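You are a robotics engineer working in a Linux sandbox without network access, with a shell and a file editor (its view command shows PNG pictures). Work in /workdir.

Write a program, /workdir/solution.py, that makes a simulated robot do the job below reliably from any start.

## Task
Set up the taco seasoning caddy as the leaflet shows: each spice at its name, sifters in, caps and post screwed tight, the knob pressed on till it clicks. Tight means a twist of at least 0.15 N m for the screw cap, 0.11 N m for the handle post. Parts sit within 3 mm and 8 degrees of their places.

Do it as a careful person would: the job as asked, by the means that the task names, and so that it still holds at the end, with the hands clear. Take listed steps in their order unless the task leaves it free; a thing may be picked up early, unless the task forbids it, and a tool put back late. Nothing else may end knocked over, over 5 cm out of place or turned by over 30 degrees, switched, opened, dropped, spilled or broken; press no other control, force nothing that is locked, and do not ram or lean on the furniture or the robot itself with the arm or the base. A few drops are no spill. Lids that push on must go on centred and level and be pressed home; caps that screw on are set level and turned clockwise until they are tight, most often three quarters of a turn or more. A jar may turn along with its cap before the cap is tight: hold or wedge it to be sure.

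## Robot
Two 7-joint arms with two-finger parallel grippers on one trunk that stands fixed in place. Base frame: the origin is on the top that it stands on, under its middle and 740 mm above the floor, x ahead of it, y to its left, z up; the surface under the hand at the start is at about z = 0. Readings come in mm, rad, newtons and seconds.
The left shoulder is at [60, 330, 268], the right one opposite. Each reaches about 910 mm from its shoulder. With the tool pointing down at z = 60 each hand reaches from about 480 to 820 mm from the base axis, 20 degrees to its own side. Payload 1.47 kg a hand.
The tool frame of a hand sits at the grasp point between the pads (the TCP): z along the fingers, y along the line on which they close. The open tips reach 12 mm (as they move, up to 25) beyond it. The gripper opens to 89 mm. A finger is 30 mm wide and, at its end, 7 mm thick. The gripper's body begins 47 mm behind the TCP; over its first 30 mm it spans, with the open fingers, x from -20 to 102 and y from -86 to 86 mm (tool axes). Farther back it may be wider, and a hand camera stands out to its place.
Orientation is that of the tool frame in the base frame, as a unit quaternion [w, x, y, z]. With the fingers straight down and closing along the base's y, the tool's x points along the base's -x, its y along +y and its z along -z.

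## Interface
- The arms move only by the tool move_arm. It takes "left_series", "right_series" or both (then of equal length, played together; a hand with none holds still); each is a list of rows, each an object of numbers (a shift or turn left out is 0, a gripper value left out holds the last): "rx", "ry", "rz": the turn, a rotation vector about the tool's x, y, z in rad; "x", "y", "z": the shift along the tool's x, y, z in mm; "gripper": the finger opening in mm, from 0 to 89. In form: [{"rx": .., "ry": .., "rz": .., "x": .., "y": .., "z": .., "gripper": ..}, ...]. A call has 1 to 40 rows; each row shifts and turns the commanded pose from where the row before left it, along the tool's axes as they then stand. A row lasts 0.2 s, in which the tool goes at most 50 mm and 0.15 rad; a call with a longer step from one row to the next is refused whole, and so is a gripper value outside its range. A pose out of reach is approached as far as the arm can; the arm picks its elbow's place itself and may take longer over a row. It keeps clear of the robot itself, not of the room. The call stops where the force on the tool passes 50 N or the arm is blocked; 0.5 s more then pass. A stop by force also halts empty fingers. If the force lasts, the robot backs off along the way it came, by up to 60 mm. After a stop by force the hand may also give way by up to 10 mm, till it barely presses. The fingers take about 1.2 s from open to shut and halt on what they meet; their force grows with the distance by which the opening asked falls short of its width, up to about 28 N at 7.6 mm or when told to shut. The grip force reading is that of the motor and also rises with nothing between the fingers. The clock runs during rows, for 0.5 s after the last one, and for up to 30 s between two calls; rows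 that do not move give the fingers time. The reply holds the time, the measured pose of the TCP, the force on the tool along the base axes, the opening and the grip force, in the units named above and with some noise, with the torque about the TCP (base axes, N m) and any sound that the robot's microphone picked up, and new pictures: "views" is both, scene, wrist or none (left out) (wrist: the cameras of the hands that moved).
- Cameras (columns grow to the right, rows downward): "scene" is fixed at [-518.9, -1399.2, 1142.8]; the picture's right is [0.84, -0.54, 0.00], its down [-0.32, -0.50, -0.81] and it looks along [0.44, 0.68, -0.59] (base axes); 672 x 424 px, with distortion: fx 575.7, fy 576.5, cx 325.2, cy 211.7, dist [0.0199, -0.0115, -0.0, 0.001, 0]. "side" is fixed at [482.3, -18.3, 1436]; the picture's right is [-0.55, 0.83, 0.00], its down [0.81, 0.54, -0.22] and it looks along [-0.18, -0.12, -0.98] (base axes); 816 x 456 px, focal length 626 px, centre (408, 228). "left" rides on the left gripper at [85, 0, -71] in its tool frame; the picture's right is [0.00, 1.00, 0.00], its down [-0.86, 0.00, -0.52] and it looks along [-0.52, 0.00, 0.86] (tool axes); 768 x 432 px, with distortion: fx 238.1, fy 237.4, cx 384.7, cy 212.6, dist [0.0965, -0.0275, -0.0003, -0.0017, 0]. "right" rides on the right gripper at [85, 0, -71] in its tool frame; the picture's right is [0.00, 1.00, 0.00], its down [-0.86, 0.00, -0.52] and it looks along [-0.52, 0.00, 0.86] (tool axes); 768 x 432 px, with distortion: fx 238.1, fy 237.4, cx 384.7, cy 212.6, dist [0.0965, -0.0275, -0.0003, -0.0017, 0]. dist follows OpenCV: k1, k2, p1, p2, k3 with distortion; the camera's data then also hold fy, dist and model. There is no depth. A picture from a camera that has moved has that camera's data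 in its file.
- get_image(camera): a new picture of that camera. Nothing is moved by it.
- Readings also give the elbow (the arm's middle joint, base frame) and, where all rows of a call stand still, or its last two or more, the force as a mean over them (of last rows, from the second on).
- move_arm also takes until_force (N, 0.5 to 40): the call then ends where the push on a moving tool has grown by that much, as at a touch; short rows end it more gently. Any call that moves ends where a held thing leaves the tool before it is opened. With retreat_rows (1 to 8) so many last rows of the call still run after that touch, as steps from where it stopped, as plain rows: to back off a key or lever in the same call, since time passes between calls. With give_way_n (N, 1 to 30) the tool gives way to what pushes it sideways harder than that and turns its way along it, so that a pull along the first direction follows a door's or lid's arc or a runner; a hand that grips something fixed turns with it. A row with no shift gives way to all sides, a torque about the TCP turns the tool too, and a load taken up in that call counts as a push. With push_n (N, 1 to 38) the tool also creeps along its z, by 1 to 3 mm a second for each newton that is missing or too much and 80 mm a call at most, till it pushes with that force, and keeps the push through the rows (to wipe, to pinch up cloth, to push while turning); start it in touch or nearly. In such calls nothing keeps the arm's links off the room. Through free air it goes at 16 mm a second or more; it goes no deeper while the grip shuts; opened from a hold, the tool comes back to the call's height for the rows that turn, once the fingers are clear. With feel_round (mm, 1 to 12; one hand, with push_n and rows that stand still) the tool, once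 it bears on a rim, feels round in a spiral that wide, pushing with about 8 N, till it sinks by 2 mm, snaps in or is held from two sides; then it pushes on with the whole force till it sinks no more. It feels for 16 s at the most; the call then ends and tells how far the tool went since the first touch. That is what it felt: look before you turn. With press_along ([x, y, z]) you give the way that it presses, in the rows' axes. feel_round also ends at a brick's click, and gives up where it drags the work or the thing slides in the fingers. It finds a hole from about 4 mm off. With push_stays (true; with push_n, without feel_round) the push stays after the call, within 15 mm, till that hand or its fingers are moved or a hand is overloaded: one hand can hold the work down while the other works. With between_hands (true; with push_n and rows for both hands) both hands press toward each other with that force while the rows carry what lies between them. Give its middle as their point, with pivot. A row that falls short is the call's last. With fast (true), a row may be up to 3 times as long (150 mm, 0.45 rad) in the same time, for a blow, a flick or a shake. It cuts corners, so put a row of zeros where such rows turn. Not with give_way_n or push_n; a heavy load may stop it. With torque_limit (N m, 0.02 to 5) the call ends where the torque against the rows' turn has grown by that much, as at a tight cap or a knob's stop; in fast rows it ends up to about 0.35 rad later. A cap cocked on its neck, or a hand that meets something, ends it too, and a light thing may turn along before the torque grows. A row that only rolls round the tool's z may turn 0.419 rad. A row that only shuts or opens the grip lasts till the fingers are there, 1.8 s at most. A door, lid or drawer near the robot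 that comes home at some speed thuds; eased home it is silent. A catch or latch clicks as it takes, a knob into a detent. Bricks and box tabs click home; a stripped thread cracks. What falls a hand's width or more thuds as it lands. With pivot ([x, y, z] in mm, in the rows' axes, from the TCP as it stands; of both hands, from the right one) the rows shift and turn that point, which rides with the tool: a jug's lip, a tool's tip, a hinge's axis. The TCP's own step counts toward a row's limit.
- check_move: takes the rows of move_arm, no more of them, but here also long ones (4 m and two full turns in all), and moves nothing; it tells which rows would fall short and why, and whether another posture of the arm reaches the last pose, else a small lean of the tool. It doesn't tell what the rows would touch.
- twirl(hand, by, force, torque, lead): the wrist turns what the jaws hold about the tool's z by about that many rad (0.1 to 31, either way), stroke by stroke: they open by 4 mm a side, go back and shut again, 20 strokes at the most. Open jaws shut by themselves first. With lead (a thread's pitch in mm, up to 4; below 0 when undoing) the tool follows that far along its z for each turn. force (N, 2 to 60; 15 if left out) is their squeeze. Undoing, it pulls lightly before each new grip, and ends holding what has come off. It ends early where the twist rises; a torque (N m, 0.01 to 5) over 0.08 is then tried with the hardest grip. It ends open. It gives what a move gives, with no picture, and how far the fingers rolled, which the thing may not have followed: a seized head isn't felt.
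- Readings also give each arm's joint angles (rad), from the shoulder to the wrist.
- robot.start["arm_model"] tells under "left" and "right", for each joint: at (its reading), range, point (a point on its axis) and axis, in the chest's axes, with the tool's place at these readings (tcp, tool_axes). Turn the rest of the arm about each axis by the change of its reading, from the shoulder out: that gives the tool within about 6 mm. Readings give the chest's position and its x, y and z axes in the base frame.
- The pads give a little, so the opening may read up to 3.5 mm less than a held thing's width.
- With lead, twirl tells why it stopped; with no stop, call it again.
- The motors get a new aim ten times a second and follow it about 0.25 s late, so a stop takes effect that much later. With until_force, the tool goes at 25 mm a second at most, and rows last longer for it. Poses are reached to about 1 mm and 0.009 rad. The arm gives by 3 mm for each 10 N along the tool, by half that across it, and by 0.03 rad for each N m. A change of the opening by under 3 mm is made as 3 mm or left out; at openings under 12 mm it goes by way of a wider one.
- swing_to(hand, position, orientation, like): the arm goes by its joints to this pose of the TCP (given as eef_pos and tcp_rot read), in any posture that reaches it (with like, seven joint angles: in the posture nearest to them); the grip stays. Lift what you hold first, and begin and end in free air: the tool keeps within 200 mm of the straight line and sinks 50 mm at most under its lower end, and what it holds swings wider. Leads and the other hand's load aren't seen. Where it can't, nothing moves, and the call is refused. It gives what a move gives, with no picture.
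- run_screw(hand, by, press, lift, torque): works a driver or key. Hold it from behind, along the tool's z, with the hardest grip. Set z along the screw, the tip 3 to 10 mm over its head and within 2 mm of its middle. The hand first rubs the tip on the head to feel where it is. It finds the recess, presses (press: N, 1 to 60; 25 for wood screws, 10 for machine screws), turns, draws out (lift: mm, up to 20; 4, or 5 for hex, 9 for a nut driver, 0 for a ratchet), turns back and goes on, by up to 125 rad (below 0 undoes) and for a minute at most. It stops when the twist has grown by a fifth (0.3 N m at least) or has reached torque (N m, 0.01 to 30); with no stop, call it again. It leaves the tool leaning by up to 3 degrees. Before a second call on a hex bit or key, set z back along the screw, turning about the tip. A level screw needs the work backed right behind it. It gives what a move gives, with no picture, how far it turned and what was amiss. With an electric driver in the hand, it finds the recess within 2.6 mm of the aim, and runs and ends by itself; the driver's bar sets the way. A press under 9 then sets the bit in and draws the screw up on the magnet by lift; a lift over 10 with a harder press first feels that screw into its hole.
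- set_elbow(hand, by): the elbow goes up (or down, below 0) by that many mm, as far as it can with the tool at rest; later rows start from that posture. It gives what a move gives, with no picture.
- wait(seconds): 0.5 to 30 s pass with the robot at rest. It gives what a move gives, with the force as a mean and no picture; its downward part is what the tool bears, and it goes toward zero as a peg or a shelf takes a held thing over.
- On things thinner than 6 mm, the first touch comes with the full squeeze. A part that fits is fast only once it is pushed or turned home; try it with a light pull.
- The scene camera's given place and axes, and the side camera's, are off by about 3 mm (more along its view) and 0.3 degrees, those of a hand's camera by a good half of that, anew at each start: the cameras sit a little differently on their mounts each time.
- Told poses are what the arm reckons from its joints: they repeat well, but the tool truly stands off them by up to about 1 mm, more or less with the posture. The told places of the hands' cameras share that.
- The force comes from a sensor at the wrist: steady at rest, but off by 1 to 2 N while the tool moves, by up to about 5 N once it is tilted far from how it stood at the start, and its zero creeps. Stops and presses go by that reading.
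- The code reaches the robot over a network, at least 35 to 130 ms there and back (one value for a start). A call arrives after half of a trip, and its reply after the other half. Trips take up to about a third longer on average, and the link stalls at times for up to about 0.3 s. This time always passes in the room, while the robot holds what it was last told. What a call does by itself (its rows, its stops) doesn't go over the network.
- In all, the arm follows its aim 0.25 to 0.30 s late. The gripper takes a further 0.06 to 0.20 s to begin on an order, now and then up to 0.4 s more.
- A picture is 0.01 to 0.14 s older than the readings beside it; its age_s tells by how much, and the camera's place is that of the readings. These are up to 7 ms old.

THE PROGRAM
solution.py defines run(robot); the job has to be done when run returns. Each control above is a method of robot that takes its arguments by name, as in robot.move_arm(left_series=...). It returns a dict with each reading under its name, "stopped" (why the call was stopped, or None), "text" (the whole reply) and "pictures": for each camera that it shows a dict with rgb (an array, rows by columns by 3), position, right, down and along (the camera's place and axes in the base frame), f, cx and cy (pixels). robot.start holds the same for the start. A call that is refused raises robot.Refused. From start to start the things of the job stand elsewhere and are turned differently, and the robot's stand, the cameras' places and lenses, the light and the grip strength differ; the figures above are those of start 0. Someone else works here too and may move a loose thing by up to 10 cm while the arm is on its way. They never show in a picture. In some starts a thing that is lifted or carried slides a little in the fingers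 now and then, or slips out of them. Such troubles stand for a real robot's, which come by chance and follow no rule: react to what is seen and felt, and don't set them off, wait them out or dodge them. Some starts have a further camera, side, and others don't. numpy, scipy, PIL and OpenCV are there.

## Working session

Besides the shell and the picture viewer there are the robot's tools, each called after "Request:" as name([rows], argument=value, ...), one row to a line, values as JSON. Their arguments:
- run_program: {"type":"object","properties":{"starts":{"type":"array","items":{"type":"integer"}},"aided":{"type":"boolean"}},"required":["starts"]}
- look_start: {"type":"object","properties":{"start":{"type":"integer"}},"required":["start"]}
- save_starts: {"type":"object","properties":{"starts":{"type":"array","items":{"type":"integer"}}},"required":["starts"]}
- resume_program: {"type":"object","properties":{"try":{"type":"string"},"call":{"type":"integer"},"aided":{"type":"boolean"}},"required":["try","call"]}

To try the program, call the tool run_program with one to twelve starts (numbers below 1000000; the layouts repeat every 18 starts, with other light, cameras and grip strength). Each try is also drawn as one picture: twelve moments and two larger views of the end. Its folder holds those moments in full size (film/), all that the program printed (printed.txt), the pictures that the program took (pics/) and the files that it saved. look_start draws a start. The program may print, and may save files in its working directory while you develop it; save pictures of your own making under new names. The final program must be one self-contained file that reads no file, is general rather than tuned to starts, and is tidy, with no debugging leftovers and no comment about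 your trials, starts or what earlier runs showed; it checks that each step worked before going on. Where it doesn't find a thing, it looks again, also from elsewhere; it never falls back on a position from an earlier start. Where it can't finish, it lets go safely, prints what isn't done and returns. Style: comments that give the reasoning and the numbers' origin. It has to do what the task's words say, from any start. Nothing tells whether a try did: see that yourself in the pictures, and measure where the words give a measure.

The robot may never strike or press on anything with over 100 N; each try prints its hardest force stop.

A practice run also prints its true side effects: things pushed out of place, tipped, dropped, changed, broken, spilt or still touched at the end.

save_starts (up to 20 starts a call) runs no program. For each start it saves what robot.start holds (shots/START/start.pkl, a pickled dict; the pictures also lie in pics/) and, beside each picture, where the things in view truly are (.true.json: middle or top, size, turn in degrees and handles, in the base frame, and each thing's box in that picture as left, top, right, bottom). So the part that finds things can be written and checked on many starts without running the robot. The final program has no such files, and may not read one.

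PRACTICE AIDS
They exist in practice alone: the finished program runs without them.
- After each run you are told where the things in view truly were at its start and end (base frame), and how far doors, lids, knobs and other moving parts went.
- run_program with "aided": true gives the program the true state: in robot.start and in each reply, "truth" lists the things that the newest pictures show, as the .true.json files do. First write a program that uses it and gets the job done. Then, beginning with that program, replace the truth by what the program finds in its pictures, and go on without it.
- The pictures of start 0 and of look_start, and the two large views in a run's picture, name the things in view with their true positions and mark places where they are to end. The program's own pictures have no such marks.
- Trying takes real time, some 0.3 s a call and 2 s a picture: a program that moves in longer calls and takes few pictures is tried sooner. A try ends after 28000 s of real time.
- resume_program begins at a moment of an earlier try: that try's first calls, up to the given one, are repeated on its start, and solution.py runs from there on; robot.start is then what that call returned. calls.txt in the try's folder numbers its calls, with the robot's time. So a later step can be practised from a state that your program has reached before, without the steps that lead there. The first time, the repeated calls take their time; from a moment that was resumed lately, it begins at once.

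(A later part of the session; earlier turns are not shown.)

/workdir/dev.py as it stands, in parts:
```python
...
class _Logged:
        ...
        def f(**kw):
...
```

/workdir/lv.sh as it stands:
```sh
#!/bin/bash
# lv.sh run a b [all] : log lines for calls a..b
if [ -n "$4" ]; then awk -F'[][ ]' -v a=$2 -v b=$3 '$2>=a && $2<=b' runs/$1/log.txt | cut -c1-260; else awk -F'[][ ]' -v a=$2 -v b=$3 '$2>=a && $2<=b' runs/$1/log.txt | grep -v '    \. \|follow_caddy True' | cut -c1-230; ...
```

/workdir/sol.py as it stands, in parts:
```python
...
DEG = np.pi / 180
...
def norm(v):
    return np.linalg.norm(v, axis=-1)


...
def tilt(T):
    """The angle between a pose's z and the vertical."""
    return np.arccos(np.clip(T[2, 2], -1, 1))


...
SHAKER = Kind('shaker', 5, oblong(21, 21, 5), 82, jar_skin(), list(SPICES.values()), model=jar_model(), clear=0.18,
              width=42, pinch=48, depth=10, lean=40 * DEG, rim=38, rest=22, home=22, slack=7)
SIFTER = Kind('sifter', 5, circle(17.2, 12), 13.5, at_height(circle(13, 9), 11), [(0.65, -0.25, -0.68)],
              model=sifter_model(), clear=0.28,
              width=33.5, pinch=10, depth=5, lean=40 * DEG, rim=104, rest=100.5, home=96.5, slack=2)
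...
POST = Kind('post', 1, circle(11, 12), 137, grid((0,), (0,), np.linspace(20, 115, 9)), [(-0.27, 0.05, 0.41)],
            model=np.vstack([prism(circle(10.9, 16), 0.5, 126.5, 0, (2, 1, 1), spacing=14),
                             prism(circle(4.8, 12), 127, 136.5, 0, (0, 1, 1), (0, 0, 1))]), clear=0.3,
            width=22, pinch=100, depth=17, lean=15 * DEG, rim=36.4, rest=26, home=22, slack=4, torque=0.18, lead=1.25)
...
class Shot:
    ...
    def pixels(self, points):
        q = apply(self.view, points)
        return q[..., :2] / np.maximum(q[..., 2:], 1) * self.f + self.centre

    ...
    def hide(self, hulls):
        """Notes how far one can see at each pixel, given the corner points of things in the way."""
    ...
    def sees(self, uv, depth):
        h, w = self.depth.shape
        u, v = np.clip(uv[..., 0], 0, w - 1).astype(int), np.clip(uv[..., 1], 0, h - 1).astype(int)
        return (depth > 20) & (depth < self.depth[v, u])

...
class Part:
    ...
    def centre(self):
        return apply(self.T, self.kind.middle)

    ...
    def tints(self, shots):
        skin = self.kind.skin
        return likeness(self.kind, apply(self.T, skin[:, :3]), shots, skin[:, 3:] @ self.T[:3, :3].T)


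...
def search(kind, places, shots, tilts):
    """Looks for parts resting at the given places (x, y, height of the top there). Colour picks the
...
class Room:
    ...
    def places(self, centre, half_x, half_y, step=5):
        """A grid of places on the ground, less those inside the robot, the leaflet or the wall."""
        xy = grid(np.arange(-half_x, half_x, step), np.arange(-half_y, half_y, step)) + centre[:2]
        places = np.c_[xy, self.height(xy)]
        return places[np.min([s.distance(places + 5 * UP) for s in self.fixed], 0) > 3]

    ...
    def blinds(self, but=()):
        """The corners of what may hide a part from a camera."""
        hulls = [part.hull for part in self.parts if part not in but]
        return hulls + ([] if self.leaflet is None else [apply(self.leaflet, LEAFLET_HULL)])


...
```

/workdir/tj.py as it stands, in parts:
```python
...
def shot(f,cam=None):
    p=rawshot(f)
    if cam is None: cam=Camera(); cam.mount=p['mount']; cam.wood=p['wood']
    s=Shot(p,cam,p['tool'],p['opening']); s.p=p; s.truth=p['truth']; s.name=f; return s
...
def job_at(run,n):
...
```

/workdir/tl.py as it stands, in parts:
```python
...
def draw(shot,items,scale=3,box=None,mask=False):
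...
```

View /workdir/runs/020_start3003/film.png

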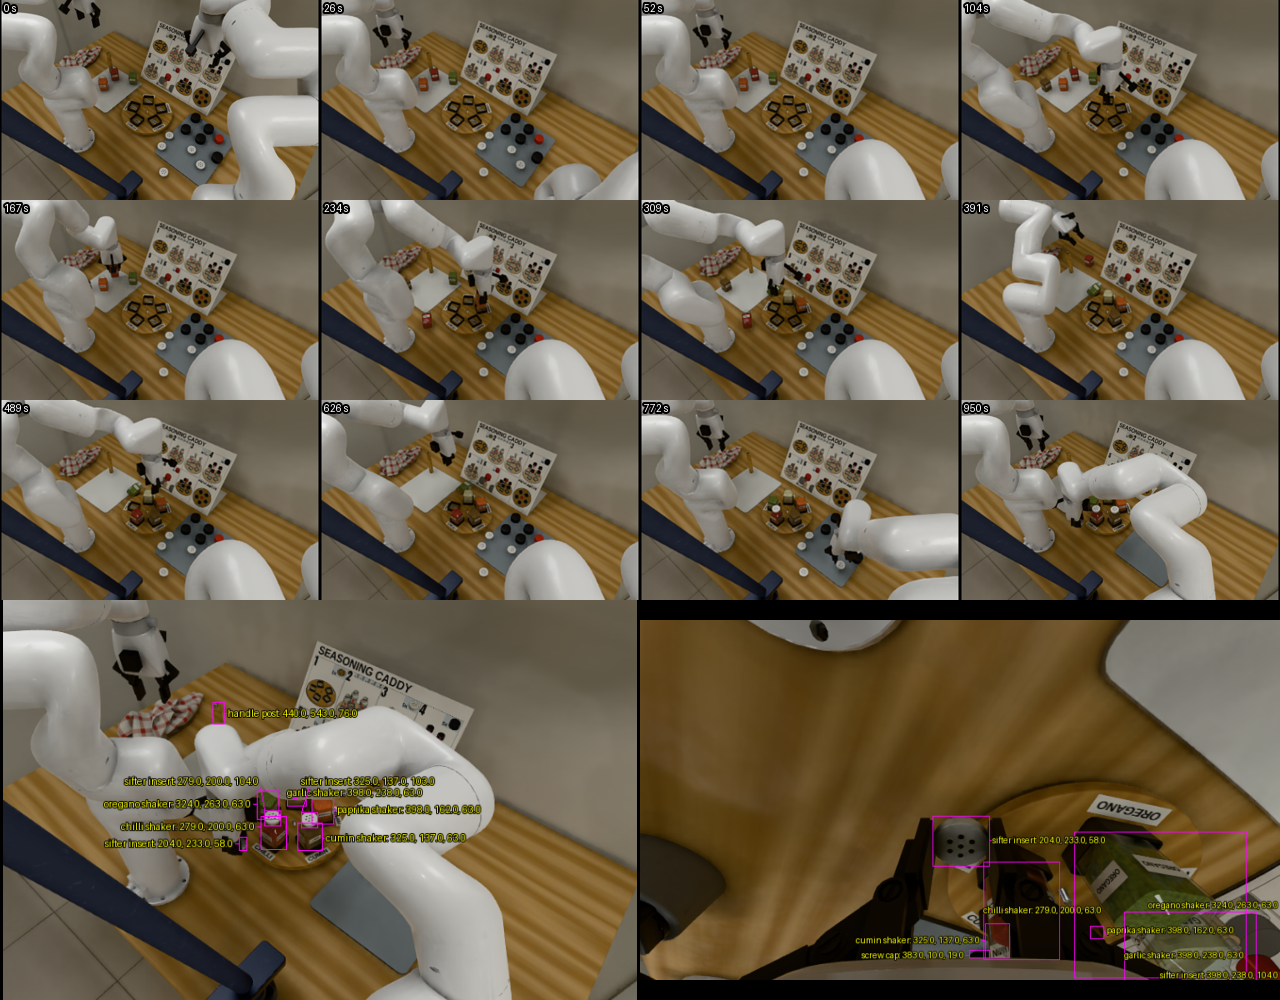

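```bash
cd /workdir; ./lv.sh 020_start3010 440 459 all | cut -c1-230 | grep -v follow_caddy; for r in 3008 3005; do echo "=== $r"; grep -E "DROPPED|TROUBLE|take_stock|shove|choose NONE|Traceback|Error" runs/020_start$r/log.txt | sed -E 's/ (cap|knob)\[[^ ]*//g' | cut -c1-170 | head -44; done; grep -rh -A3 "check_move" runs/*/calls.txt | head -8 | cut -c1-300
```

```text
[440 816s]    . r move_ 6  [398.4, 62.4, 150.0] F [0.4, 0.3, -0.1] w 14.0 j3,7 [0.033, -1.653] 
[441 818s]    . r move_ 5 {'until_force': 4} [399.1, 63.4, 137.9] F [0.3, 0.2, 0.5] w 14.0 j3,7 [0.037, -1.651] stopped in row 5 (right hand): TOUCH
[442 821s]    . r move_ 12 {'push_n': 38, 'give_way_n': 2} [399.5, 63.9, 134.9] F [-1.3, -2.4, 38.1] w 10.1 j3,7 [0.042, -1.649] 
[443 824s]    . r move_ 10 {'push_n': 2, 'press_along': [-0.0, -0.0, 1.0000000000000002], 'give_way_n': 1} [395.0, 58.7, 136.9] F [1.7, 0.9, 3.1] w 14.4 j3,7 [0.047, -1.648] 
[444 826s]    . r move_ 6  [394.7, 58.0, 180.6] F [0.2, 0.4, -0.3] w 50.3 j3,7 [0.056, -1.655] 
[444 826s] choose == sifter of GARLIC: sifter [ 562.7 -162.3    9.1] right at [ 564.5 -168.2   31.3] yaw -65 slant 42 play 14 straight False 
[445 830s]    . r swing   [502.1, -182.5, 195.0] F [0.0, -0.1, -0.6] w 50.3 j3,7 [-0.016, 0.859] 
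[447 832s]    . r move_ 7  [578.3, -202.0, 72.3] F [0.3, -0.3, -0.7] w 47.2 j3,7 [-0.01, 0.735] 
[448 832s] refit sifter [ 561.6 -164.4    6.8] tilt 180.0 q 0.43 last 0.38 err [ 0.6 -0.4 -0.2] sifter tilt 180 
[449 833s]    . r move_ 1  [574.7, -189.4, 66.6] F [0.7, 0.0, -0.2] w 47.2 j3,7 [-0.028, 0.801] 
[450 836s]    . r move_ 10 {'until_force': 5} [562.8, -166.9, 29.5] F [0.3, -0.1, -0.5] w 47.2 j3,7 [-0.003, 0.78] 
[451 836s] refit sifter [ 562.1 -165.     6.8] tilt 180.0 q 0.39 last 0.07 err [ 1.1 -1.  -0.2] sifter tilt 180 
[452 838s]    . r move_ 1  [563.0, -167.2, 30.0] F [0.3, -0.4, 0.5] w 33.9 j3,7 [-0.003, 0.78] 
[452 838s] take_hold sifter foot [ 7.5  0.  14.9] lean 144.9 
[453 839s]    . r move_ 3  [562.3, -166.8, 54.6] F [0.2, 0.2, -0.8] w 33.9 j3,7 [-0.009, 0.808] 
[454 839s] check_hold foot [ 6.7 -0.  13.7] q 0.30 err [ 1.3 -0.6  1.7] sifter tilt 180 
[455 847s]    . r move_ 37  [594.8, -254.5, 47.0] F [0.5, 0.0, -0.6] w 33.9 j3,7 [0.991, -1.934] 
[456 849s]    . r move_ 7 {'until_force': 3} [595.7, -254.2, 27.2] F [0.4, -0.5, 0.1] w 33.9 j3,7 [0.965, -1.951] stopped in row 6 (right hand): TOUCH
[457 850s]    . r move_ 1  [595.8, -254.2, 27.2] F [0.5, 0.0, -0.6] w 42.9 j3,7 [0.965, -1.951] 
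[458 852s]    . r move_ 4  [603.1, -299.2, 59.1] F [0.4, -0.2, -0.7] w 42.9 j3,7 [0.979, -1.957] 
[458 852s] TROUBLE in advance the sifter was set down for a better grasp
[459 853s]    . r move_ 1  [603.2, -299.1, 59.1] F [0.3, -0.2, -0.7] w 55.0 j3,7 [0.979, -1.957] 
=== 3008
[40 60s] take_stock OREG[472,249,49]/1/r13 CHIL[460,175,48]/1/r13 PAPR[224,239,49]/0/r11 GARL[171,162,43]/1/r11 CUMI[320,340,48]/1/r9 post[441,341,76]/0/r14. (4.5s)
[40 60s] take_stock sift[300,-156,14]/1/r12 sift[289,-318,14]/2/r12 sift[223,-164,14]/2/r11 sift[222,-227,14]/1/r11 sift[172,-144,8]/1/r9 (16.4s)
[86 142s] TROUBLE in refit the CUMIN is not where it was seen
[107 166s] take_stock CUMI[255,317,48]/1/r19 OREG[472,249,49]/1/r19 GARL[170,161,41]/1/r19 post[440,340,76]/0/r21. (8.8s)
[160 244s] DROPPED CUMIN row 22/29 [253.1 -86.2 117.8]
[160 244s] TROUBLE in carry dev drop
[183 271s] take_stock post[441,341,75]/0/r14. (45.7s)
[183 271s] choose NONE 
[228 358s] take_stock CUMI[91,-185,21]/88/r18. (46.2s)
[228 358s] choose NONE 
[228 358s] shove CUMIN (array([ 153. , -209. ,   30.5]), array([-60.6,  35. ,   0. ])) 
[229 358s] shove CUMIN (array([ 151.5, -209.2,   32. ]), array([-60.6,  35. ,   0. ])) 
[234 401s] TROUBLE in advance the CUMIN was pushed into the open
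[253 422s] take_stock CUMI[318,-75,57]/92/r3 sift[223,-227,15]/1/r16 sift[209,-151,11]/18/r15 sift[290,-319,14]/1/r11 sift[301,-156,14]/2/r11 sift[424,-66,41]/92/r4 (59.7
[258 460s] TROUBLE in refit the CUMIN is not where it was seen
[279 483s] take_stock post[440,342,75]/0/r15. (42.0s)
[279 483s] choose NONE 
[324 571s] take_stock CUMI[53,-161,20]/88/r15. (46.8s)
[324 571s] choose NONE 
[324 571s] shove CUMIN (array([ 104.4, -108.7,   36.5]), array([-49.5, -49.5,   0. ])) (1.0s)
[325 571s] TROUBLE in refit the CUMIN is not where it was seen
[346 628s] take_stock sift[209,-151,10]/17/r16 sift[223,-227,15]/11/r15 sift[301,-156,14]/1/r15 sift[290,-319,16]/12/r13 sift[527,151,17]/44/r7 (77.1s)
[346 628s] choose NONE 
[391 713s] take_stock CUMI[53,-160,20]/88/r8. (47.8s)
[391 713s] choose NONE 
[391 713s] shove CUMIN (array([ 104.6, -108.5,   36.4]), array([-49.5, -49.5,   0. ])) (1.1s)
[393 746s] TROUBLE in refit the CUMIN is not where it was seen
[413 767s] take_stock sift[527,151,17]/44/r7 sift[222,-227,14]/0/r15 sift[290,-318,14]/1/r15 sift[301,-156,14]/1/r14 sift[209,-151,11]/19/r12 (77.1s)
[413 767s] choose NONE 
[458 852s] take_stock CUMI[52,-160,19]/89/r5. (46.6s)
[458 852s] choose NONE 
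[458 852s] shove CUMIN (array([ 104.5, -108.3,   36.3]), array([-49.5, -49.5,   0. ])) 
[460 885s] TROUBLE in refit the CUMIN is not where it was seen
[480 906s] take_stock sift[527,151,17]/44/r7 sift[290,-319,14]/0/r16 sift[301,-156,14]/1/r16 sift[223,-227,14]/0/r15 sift[209,-151,10]/18/r12 (77.5s)
[480 906s] choose NONE 
[525 991s] take_stock CUMI[53,-161,19]/89/r4. (47.2s)
[525 991s] choose NONE 
[525 991s] shove CUMIN (array([ 104.6, -108.5,   36.5]), array([-49.5, -49.5,   0. ])) 
[527 1024s] TROUBLE in refit the CUMIN is not where it was seen
[547 1047s] take_stock sift[527,151,17]/44/r7 sift[290,-319,14]/0/r18 sift[301,-156,14]/1/r16 sift[222,-227,14]/0/r13 sift[209,-151,11]/18/r11 (76.3s)
[547 1047s] choose NONE 
[592 1130s] take_stock CUMI[52,-160,19]/89/r3. (48.2s)
[592 1130s] choose NONE 
[592 1130s] shove CUMIN (array([ 104.4, -108.4,   36.4]), array([-49.5, -49.5,   0. ])) (1.1s)
=== 3005
[40 60s] take_stock PAPR[272,266,48]/1/r11 OREG[468,272,48]/2/r11 GARL[178,150,42]/1/r11 CUMI[199,337,44]/9/r8 CHIL[367,251,47]/0/r8 post[440,341,75]/0/r13. (10.3s)
[40 60s] take_stock sift[319,-346,13]/1/r13 sift[317,-189,13]/2/r13 sift[249,-190,13]/2/r12 sift[262,-287,13]/1/r12 sift[177,-171,7]/2/r8 (15.2s)
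[51 104s] DROPPED CHILLI row 14/16 [279.2   1.  114.4]
[51 104s] TROUBLE in carry dev drop
[72 127s] take_stock PAPR[271,266,48]/0/r21 CHIL[274,-46,53]/101/r17 CUMI[200,338,44]/10/r15 OREG[468,272,48]/1/r15 GARL[177,149,41]/0/r15 post[440,340,75]/0/r13. (22.3s)
[88 188s] TROUBLE in advance the CHILLI was set down for a better grasp
[106 206s] take_stock PAPR[271,266,48]/0/r21 CUMI[200,338,44]/10/r15 OREG[468,272,48]/1/r15 CHIL[588,-317,41]/0/r15 GARL[177,149,40]/1/r9 sift[317,-190,14]/1/r16 sift[319
[111 244s] TROUBLE in refit the PAPRIKA is not where it was seen
[132 268s] take_stock CHIL[588,-317,41]/0/r15 OREG[468,272,47]/1/r20 CUMI[200,337,44]/11/r19 GARL[177,149,41]/1/r18 PAPR[284,209,48]/1/r17 post[441,340,75]/0/r16. (8.6s)
[326 567s] DROPPED sifter row 23/25 [398.6  40.1 146.7]
[326 567s] TROUBLE in carry dev drop
[347 592s] take_stock sift[176,-171,6]/0/r13 sift[449,-9,29]/179/r10 (34.0s)
[361 643s] TROUBLE in advance the sifter was set down for a better grasp
[383 668s] take_stock sift[176,-171,6]/1/r11 sift[588,-318,7]/179/r10 (28.6s)
[422 762s] TROUBLE in advance the sifter was set down for a better grasp
[441 782s] take_stock sift[586,-316,18]/95/r5 (23.9s)
[455 826s] TROUBLE in advance the sifter was set down for a better grasp
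[478 856s] take_stock sift[588,-327,6]/1/r17 (33.0s)
[574 1121s] DROPPED cap row 19/21 [325.8 -63.4 152.7]
[574 1121s] TROUBLE in carry dev drop
[595 1145s] take_stock (10.1s)
[669 1361s] TROUBLE in advance the cap was set down for a better grasp
[693 1390s] take_stock (9.1s)
[707 1420s] TROUBLE in advance the cap was set down for a better grasp
[730 1446s] take_stock (9.5s)
[770 1546s] TROUBLE in check_hold the post has slid in the fingers
[794 1575s] take_stock post[392,234,75]/0/r23. (2.4s)
[805 1595s] DROPPED post row 13/23 [369.2  77.6 230.2]
[805 1595s] TROUBLE in carry dev drop
[826 1619s] take_stock post[357,22,47]/94/r14. (40.9s)
[826 1619s] choose NONE 
[871 1709s] take_stock post[358,22,48]/94/r17. (114.5s)
[871 1709s] choose NONE 
[871 1709s] shove post None 
[871 1709s] shove post None 
[886 1761s] TROUBLE in advance the GARLIC was taken out to get at the post
[907 1784s] take_stock GARL[411,217,48]/1/r4 post[355,23,47]/92/r14. (85.0s)
[907 1784s] choose NONE 
[907 1784s] shove post None 
[907 1784s] shove post None 
[921 1835s] TROUBLE in advance the OREGANO was taken out to get at the post
[942 1859s] take_stock GARL[313,493,16]/93/r5 OREG[332,316,48]/1/r4 post[355,23,47]/92/r14. (82.1s)
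[953 1904s] TROUBLE in check_hold the post has slid in the fingers
[979 1940s] take_stock GARL[313,493,16]/93/r5 OREG[332,316,48]/1/r4 post[567,-298,11]/91/r13 (81.8s)
12 10.8 s check_move
13 10.8 s check_move
14 10.9 s check_move
15 11.0 s check_move
16 11.1 s check_move
17 11.2 s check_move
```

```bash
cd /workdir; cat > t32.py <<'E'
from tj import *
def crops(run,a,b,c,kind=None,n=6,r=45):
    job,p=job_at(run,b); c=np.array(c,float)
    shots=[shot(f) for f in sorted(glob.glob(run+'/s[0-9]*.pkl')) if a<int(f[-8:-4])<=b]
    items=[]
    for s in shots: s.hide(job.room.blinds([q for q in job.room.parts if norm(q.centre-c)<15]))
    tr=min((t for s in shots for t in s.truth or []),key=lambda t:norm(c-t['centre'])); print({k:tr[k] for k in ('name','centre','tilt','yaw')})
    if kind:
        pl=job.room.places(c,25,25); f=sorted([q for t in ((0,),(90,67),(22,45),(180,157,135)) for q in search(kind,pl,shots,t)],key=lambda q:-q.rating)[:3]
        for q in f: print('  ',q.centre.round(),round(tilt(q.T)/DEG),round(q.quality,2),round(q.rating,1),q.tints(shots).round(2))
        items=[(kind.model,f[0].T)] if f else []
    ss=sorted([s for s in shots if s.sees(s.pixels(c),100)],key=lambda s:norm(s.eye-c))[:n]
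    return np.hstack([cv2.resize(draw(s,items,5,(c,r)),(260,260)) for s in ss]+[np.zeros((260,260,3),np.uint8)]*(n-len(ss)))
if __name__=='__main__':
    cv2.imwrite('tmp/a.png',np.vstack([crops('runs/020_start3010',458,522,(590,-233,17),SIFTER),crops('runs/020_start3008',700,794,(9,-224,7),SIFTER,r=90),crops('runs/020_start3008',700,794,(51,-159,21),SHAKER,r=90),crops('runs/020_start3005',1200,1323,(567,-298,11),POST,r=110)]))
E
python3 t32.py
```

```text
{'name': 'sifter insert', 'centre': [590.0, -233.0, 17.0], 'tilt': 95, 'yaw': -116.0}
   [ 591. -231.   16.] 95 0.23 8.6 [0.63]
   [ 589. -225.   16.] 52 0.22 6.8 [0.52]
   [ 590. -228.   16.] 138 0.18 6.5 [0.4]
{'name': 'sifter insert', 'centre': [9.0, -224.0, 7.0], 'tilt': 0, 'yaw': 150.0}
   [   8. -224.    9.] 13 0.37 18.2 [0.9]
   [  10. -224.   10.] 163 0.27 14.6 [0.55]
   [   7. -225.   13.] 26 0.3 13.1 [0.71]
{'name': 'cumin shaker', 'centre': [51.0, -159.0, 21.0], 'tilt': 90, 'yaw': -176.0}
   [  51. -161.   21.] 88 0.52 35.3 [0.03 0.08 0.48 0.05 0.05]
   [  26. -143.   19.] 91 0.16 13.0 [0.02 0.05 0.75 0.13 0.11]
   [  60. -164.   28.] 70 0.15 10.9 [0.03 0.07 0.49 0.06 0.06]
{'name': 'handle post', 'centre': [567.0, -298.0, 11.0], 'tilt': 90, 'yaw': 10.0}
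   [ 567. -297.   11.] 90 0.43 24.7 [0.59]
   [ 563. -279.   12.] 90 0.31 18.5 [0.57]
   [ 551. -297.    7.] 91 0.28 18.1 [0.73]
```

View /workdir/tmp/a.png

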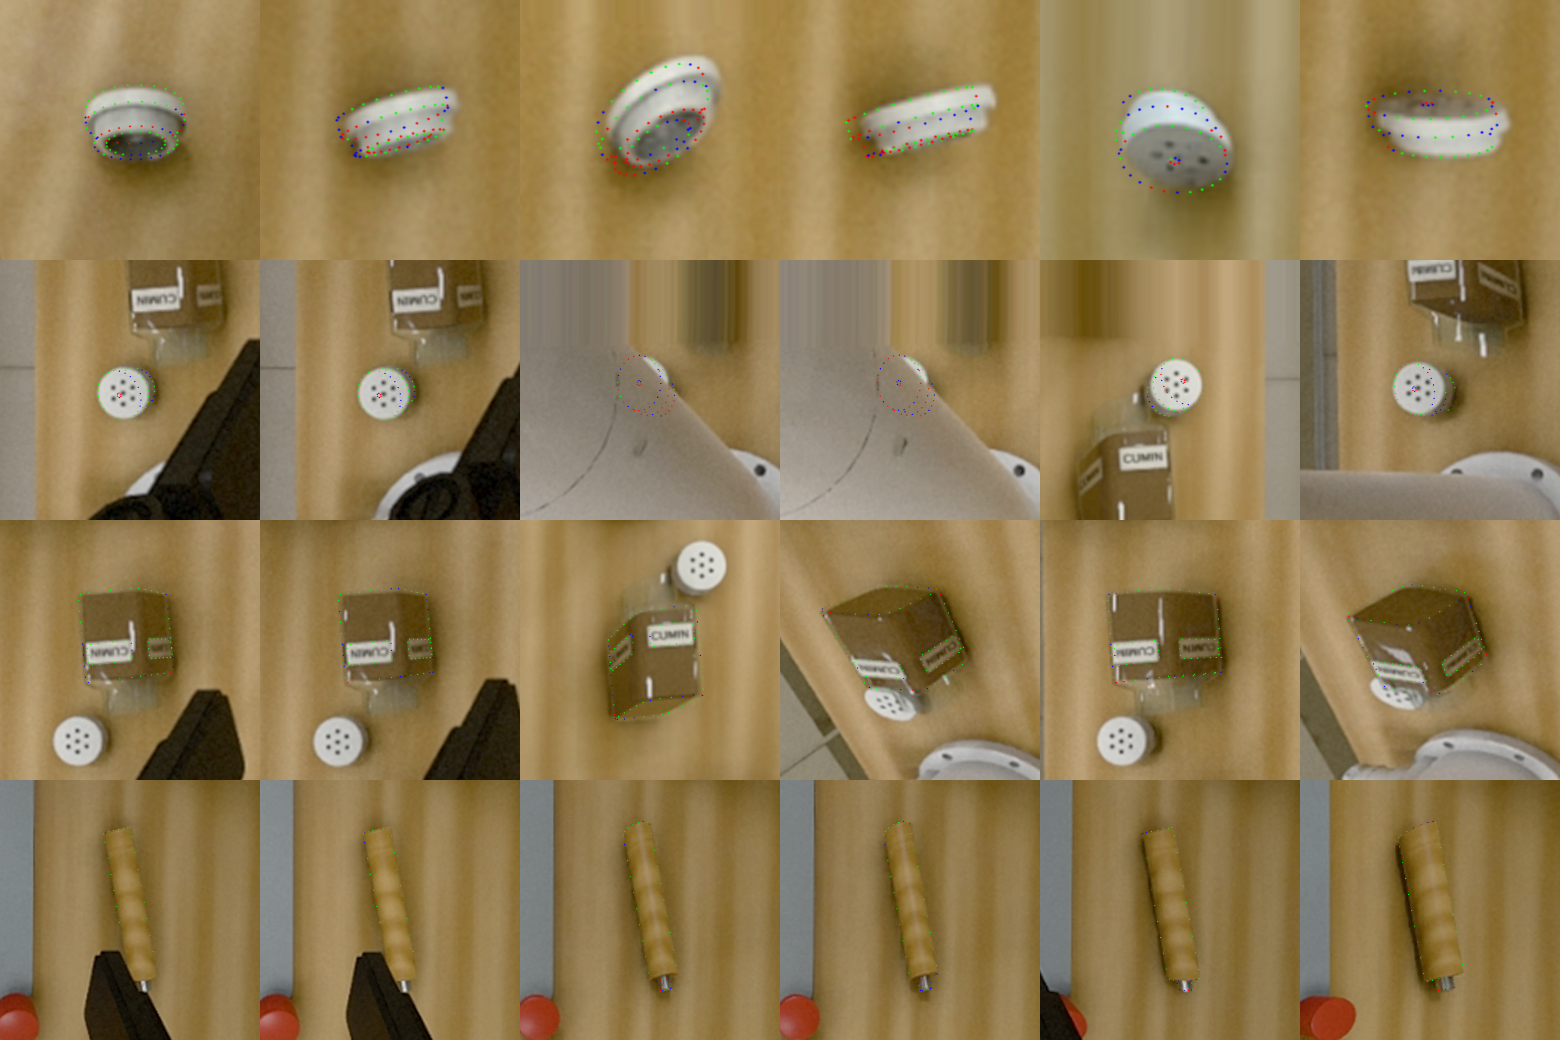

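```bash
cd /workdir; ls; wc -l src/*.py
```

```text
base.py
build.sh
dev.py
devexp.py
ed.py
exp.py
fake.py
fit0.py
geo.py
kin.py
lg.sh
lv.sh
mont.py
pics
pk.py
runs
shots
sol.py
solution.py
src
start0
summ.py
summ.txt
t0.py
t1.py
t10.py
t11.py
t12.py
t13.py
t14.py
t15.py
t16.py
t17.py
t18.py
t19.py
t2.py
t20.py
t21.py
t22.py
t23.py
t24.py
t25.py
t26.py
t27.py
t28.py
t29.py
t3.py
t30.py
t31.py
t32.py
t4.py
t5.py
t6.py
t7.py
t8.py
t9.py
tj.py
tl.py
tmp
   89 src/00_head.py
   36 src/10_edges.py
   97 src/15_models.py
  200 src/20_shot.py
  179 src/30_find.py
  188 src/40_arm.py
  131 src/50_room.py
  276 src/60_plan.py
  194 src/70_look.py
  301 src/80_work.py
  200 src/90_job.py
 1891 total
```

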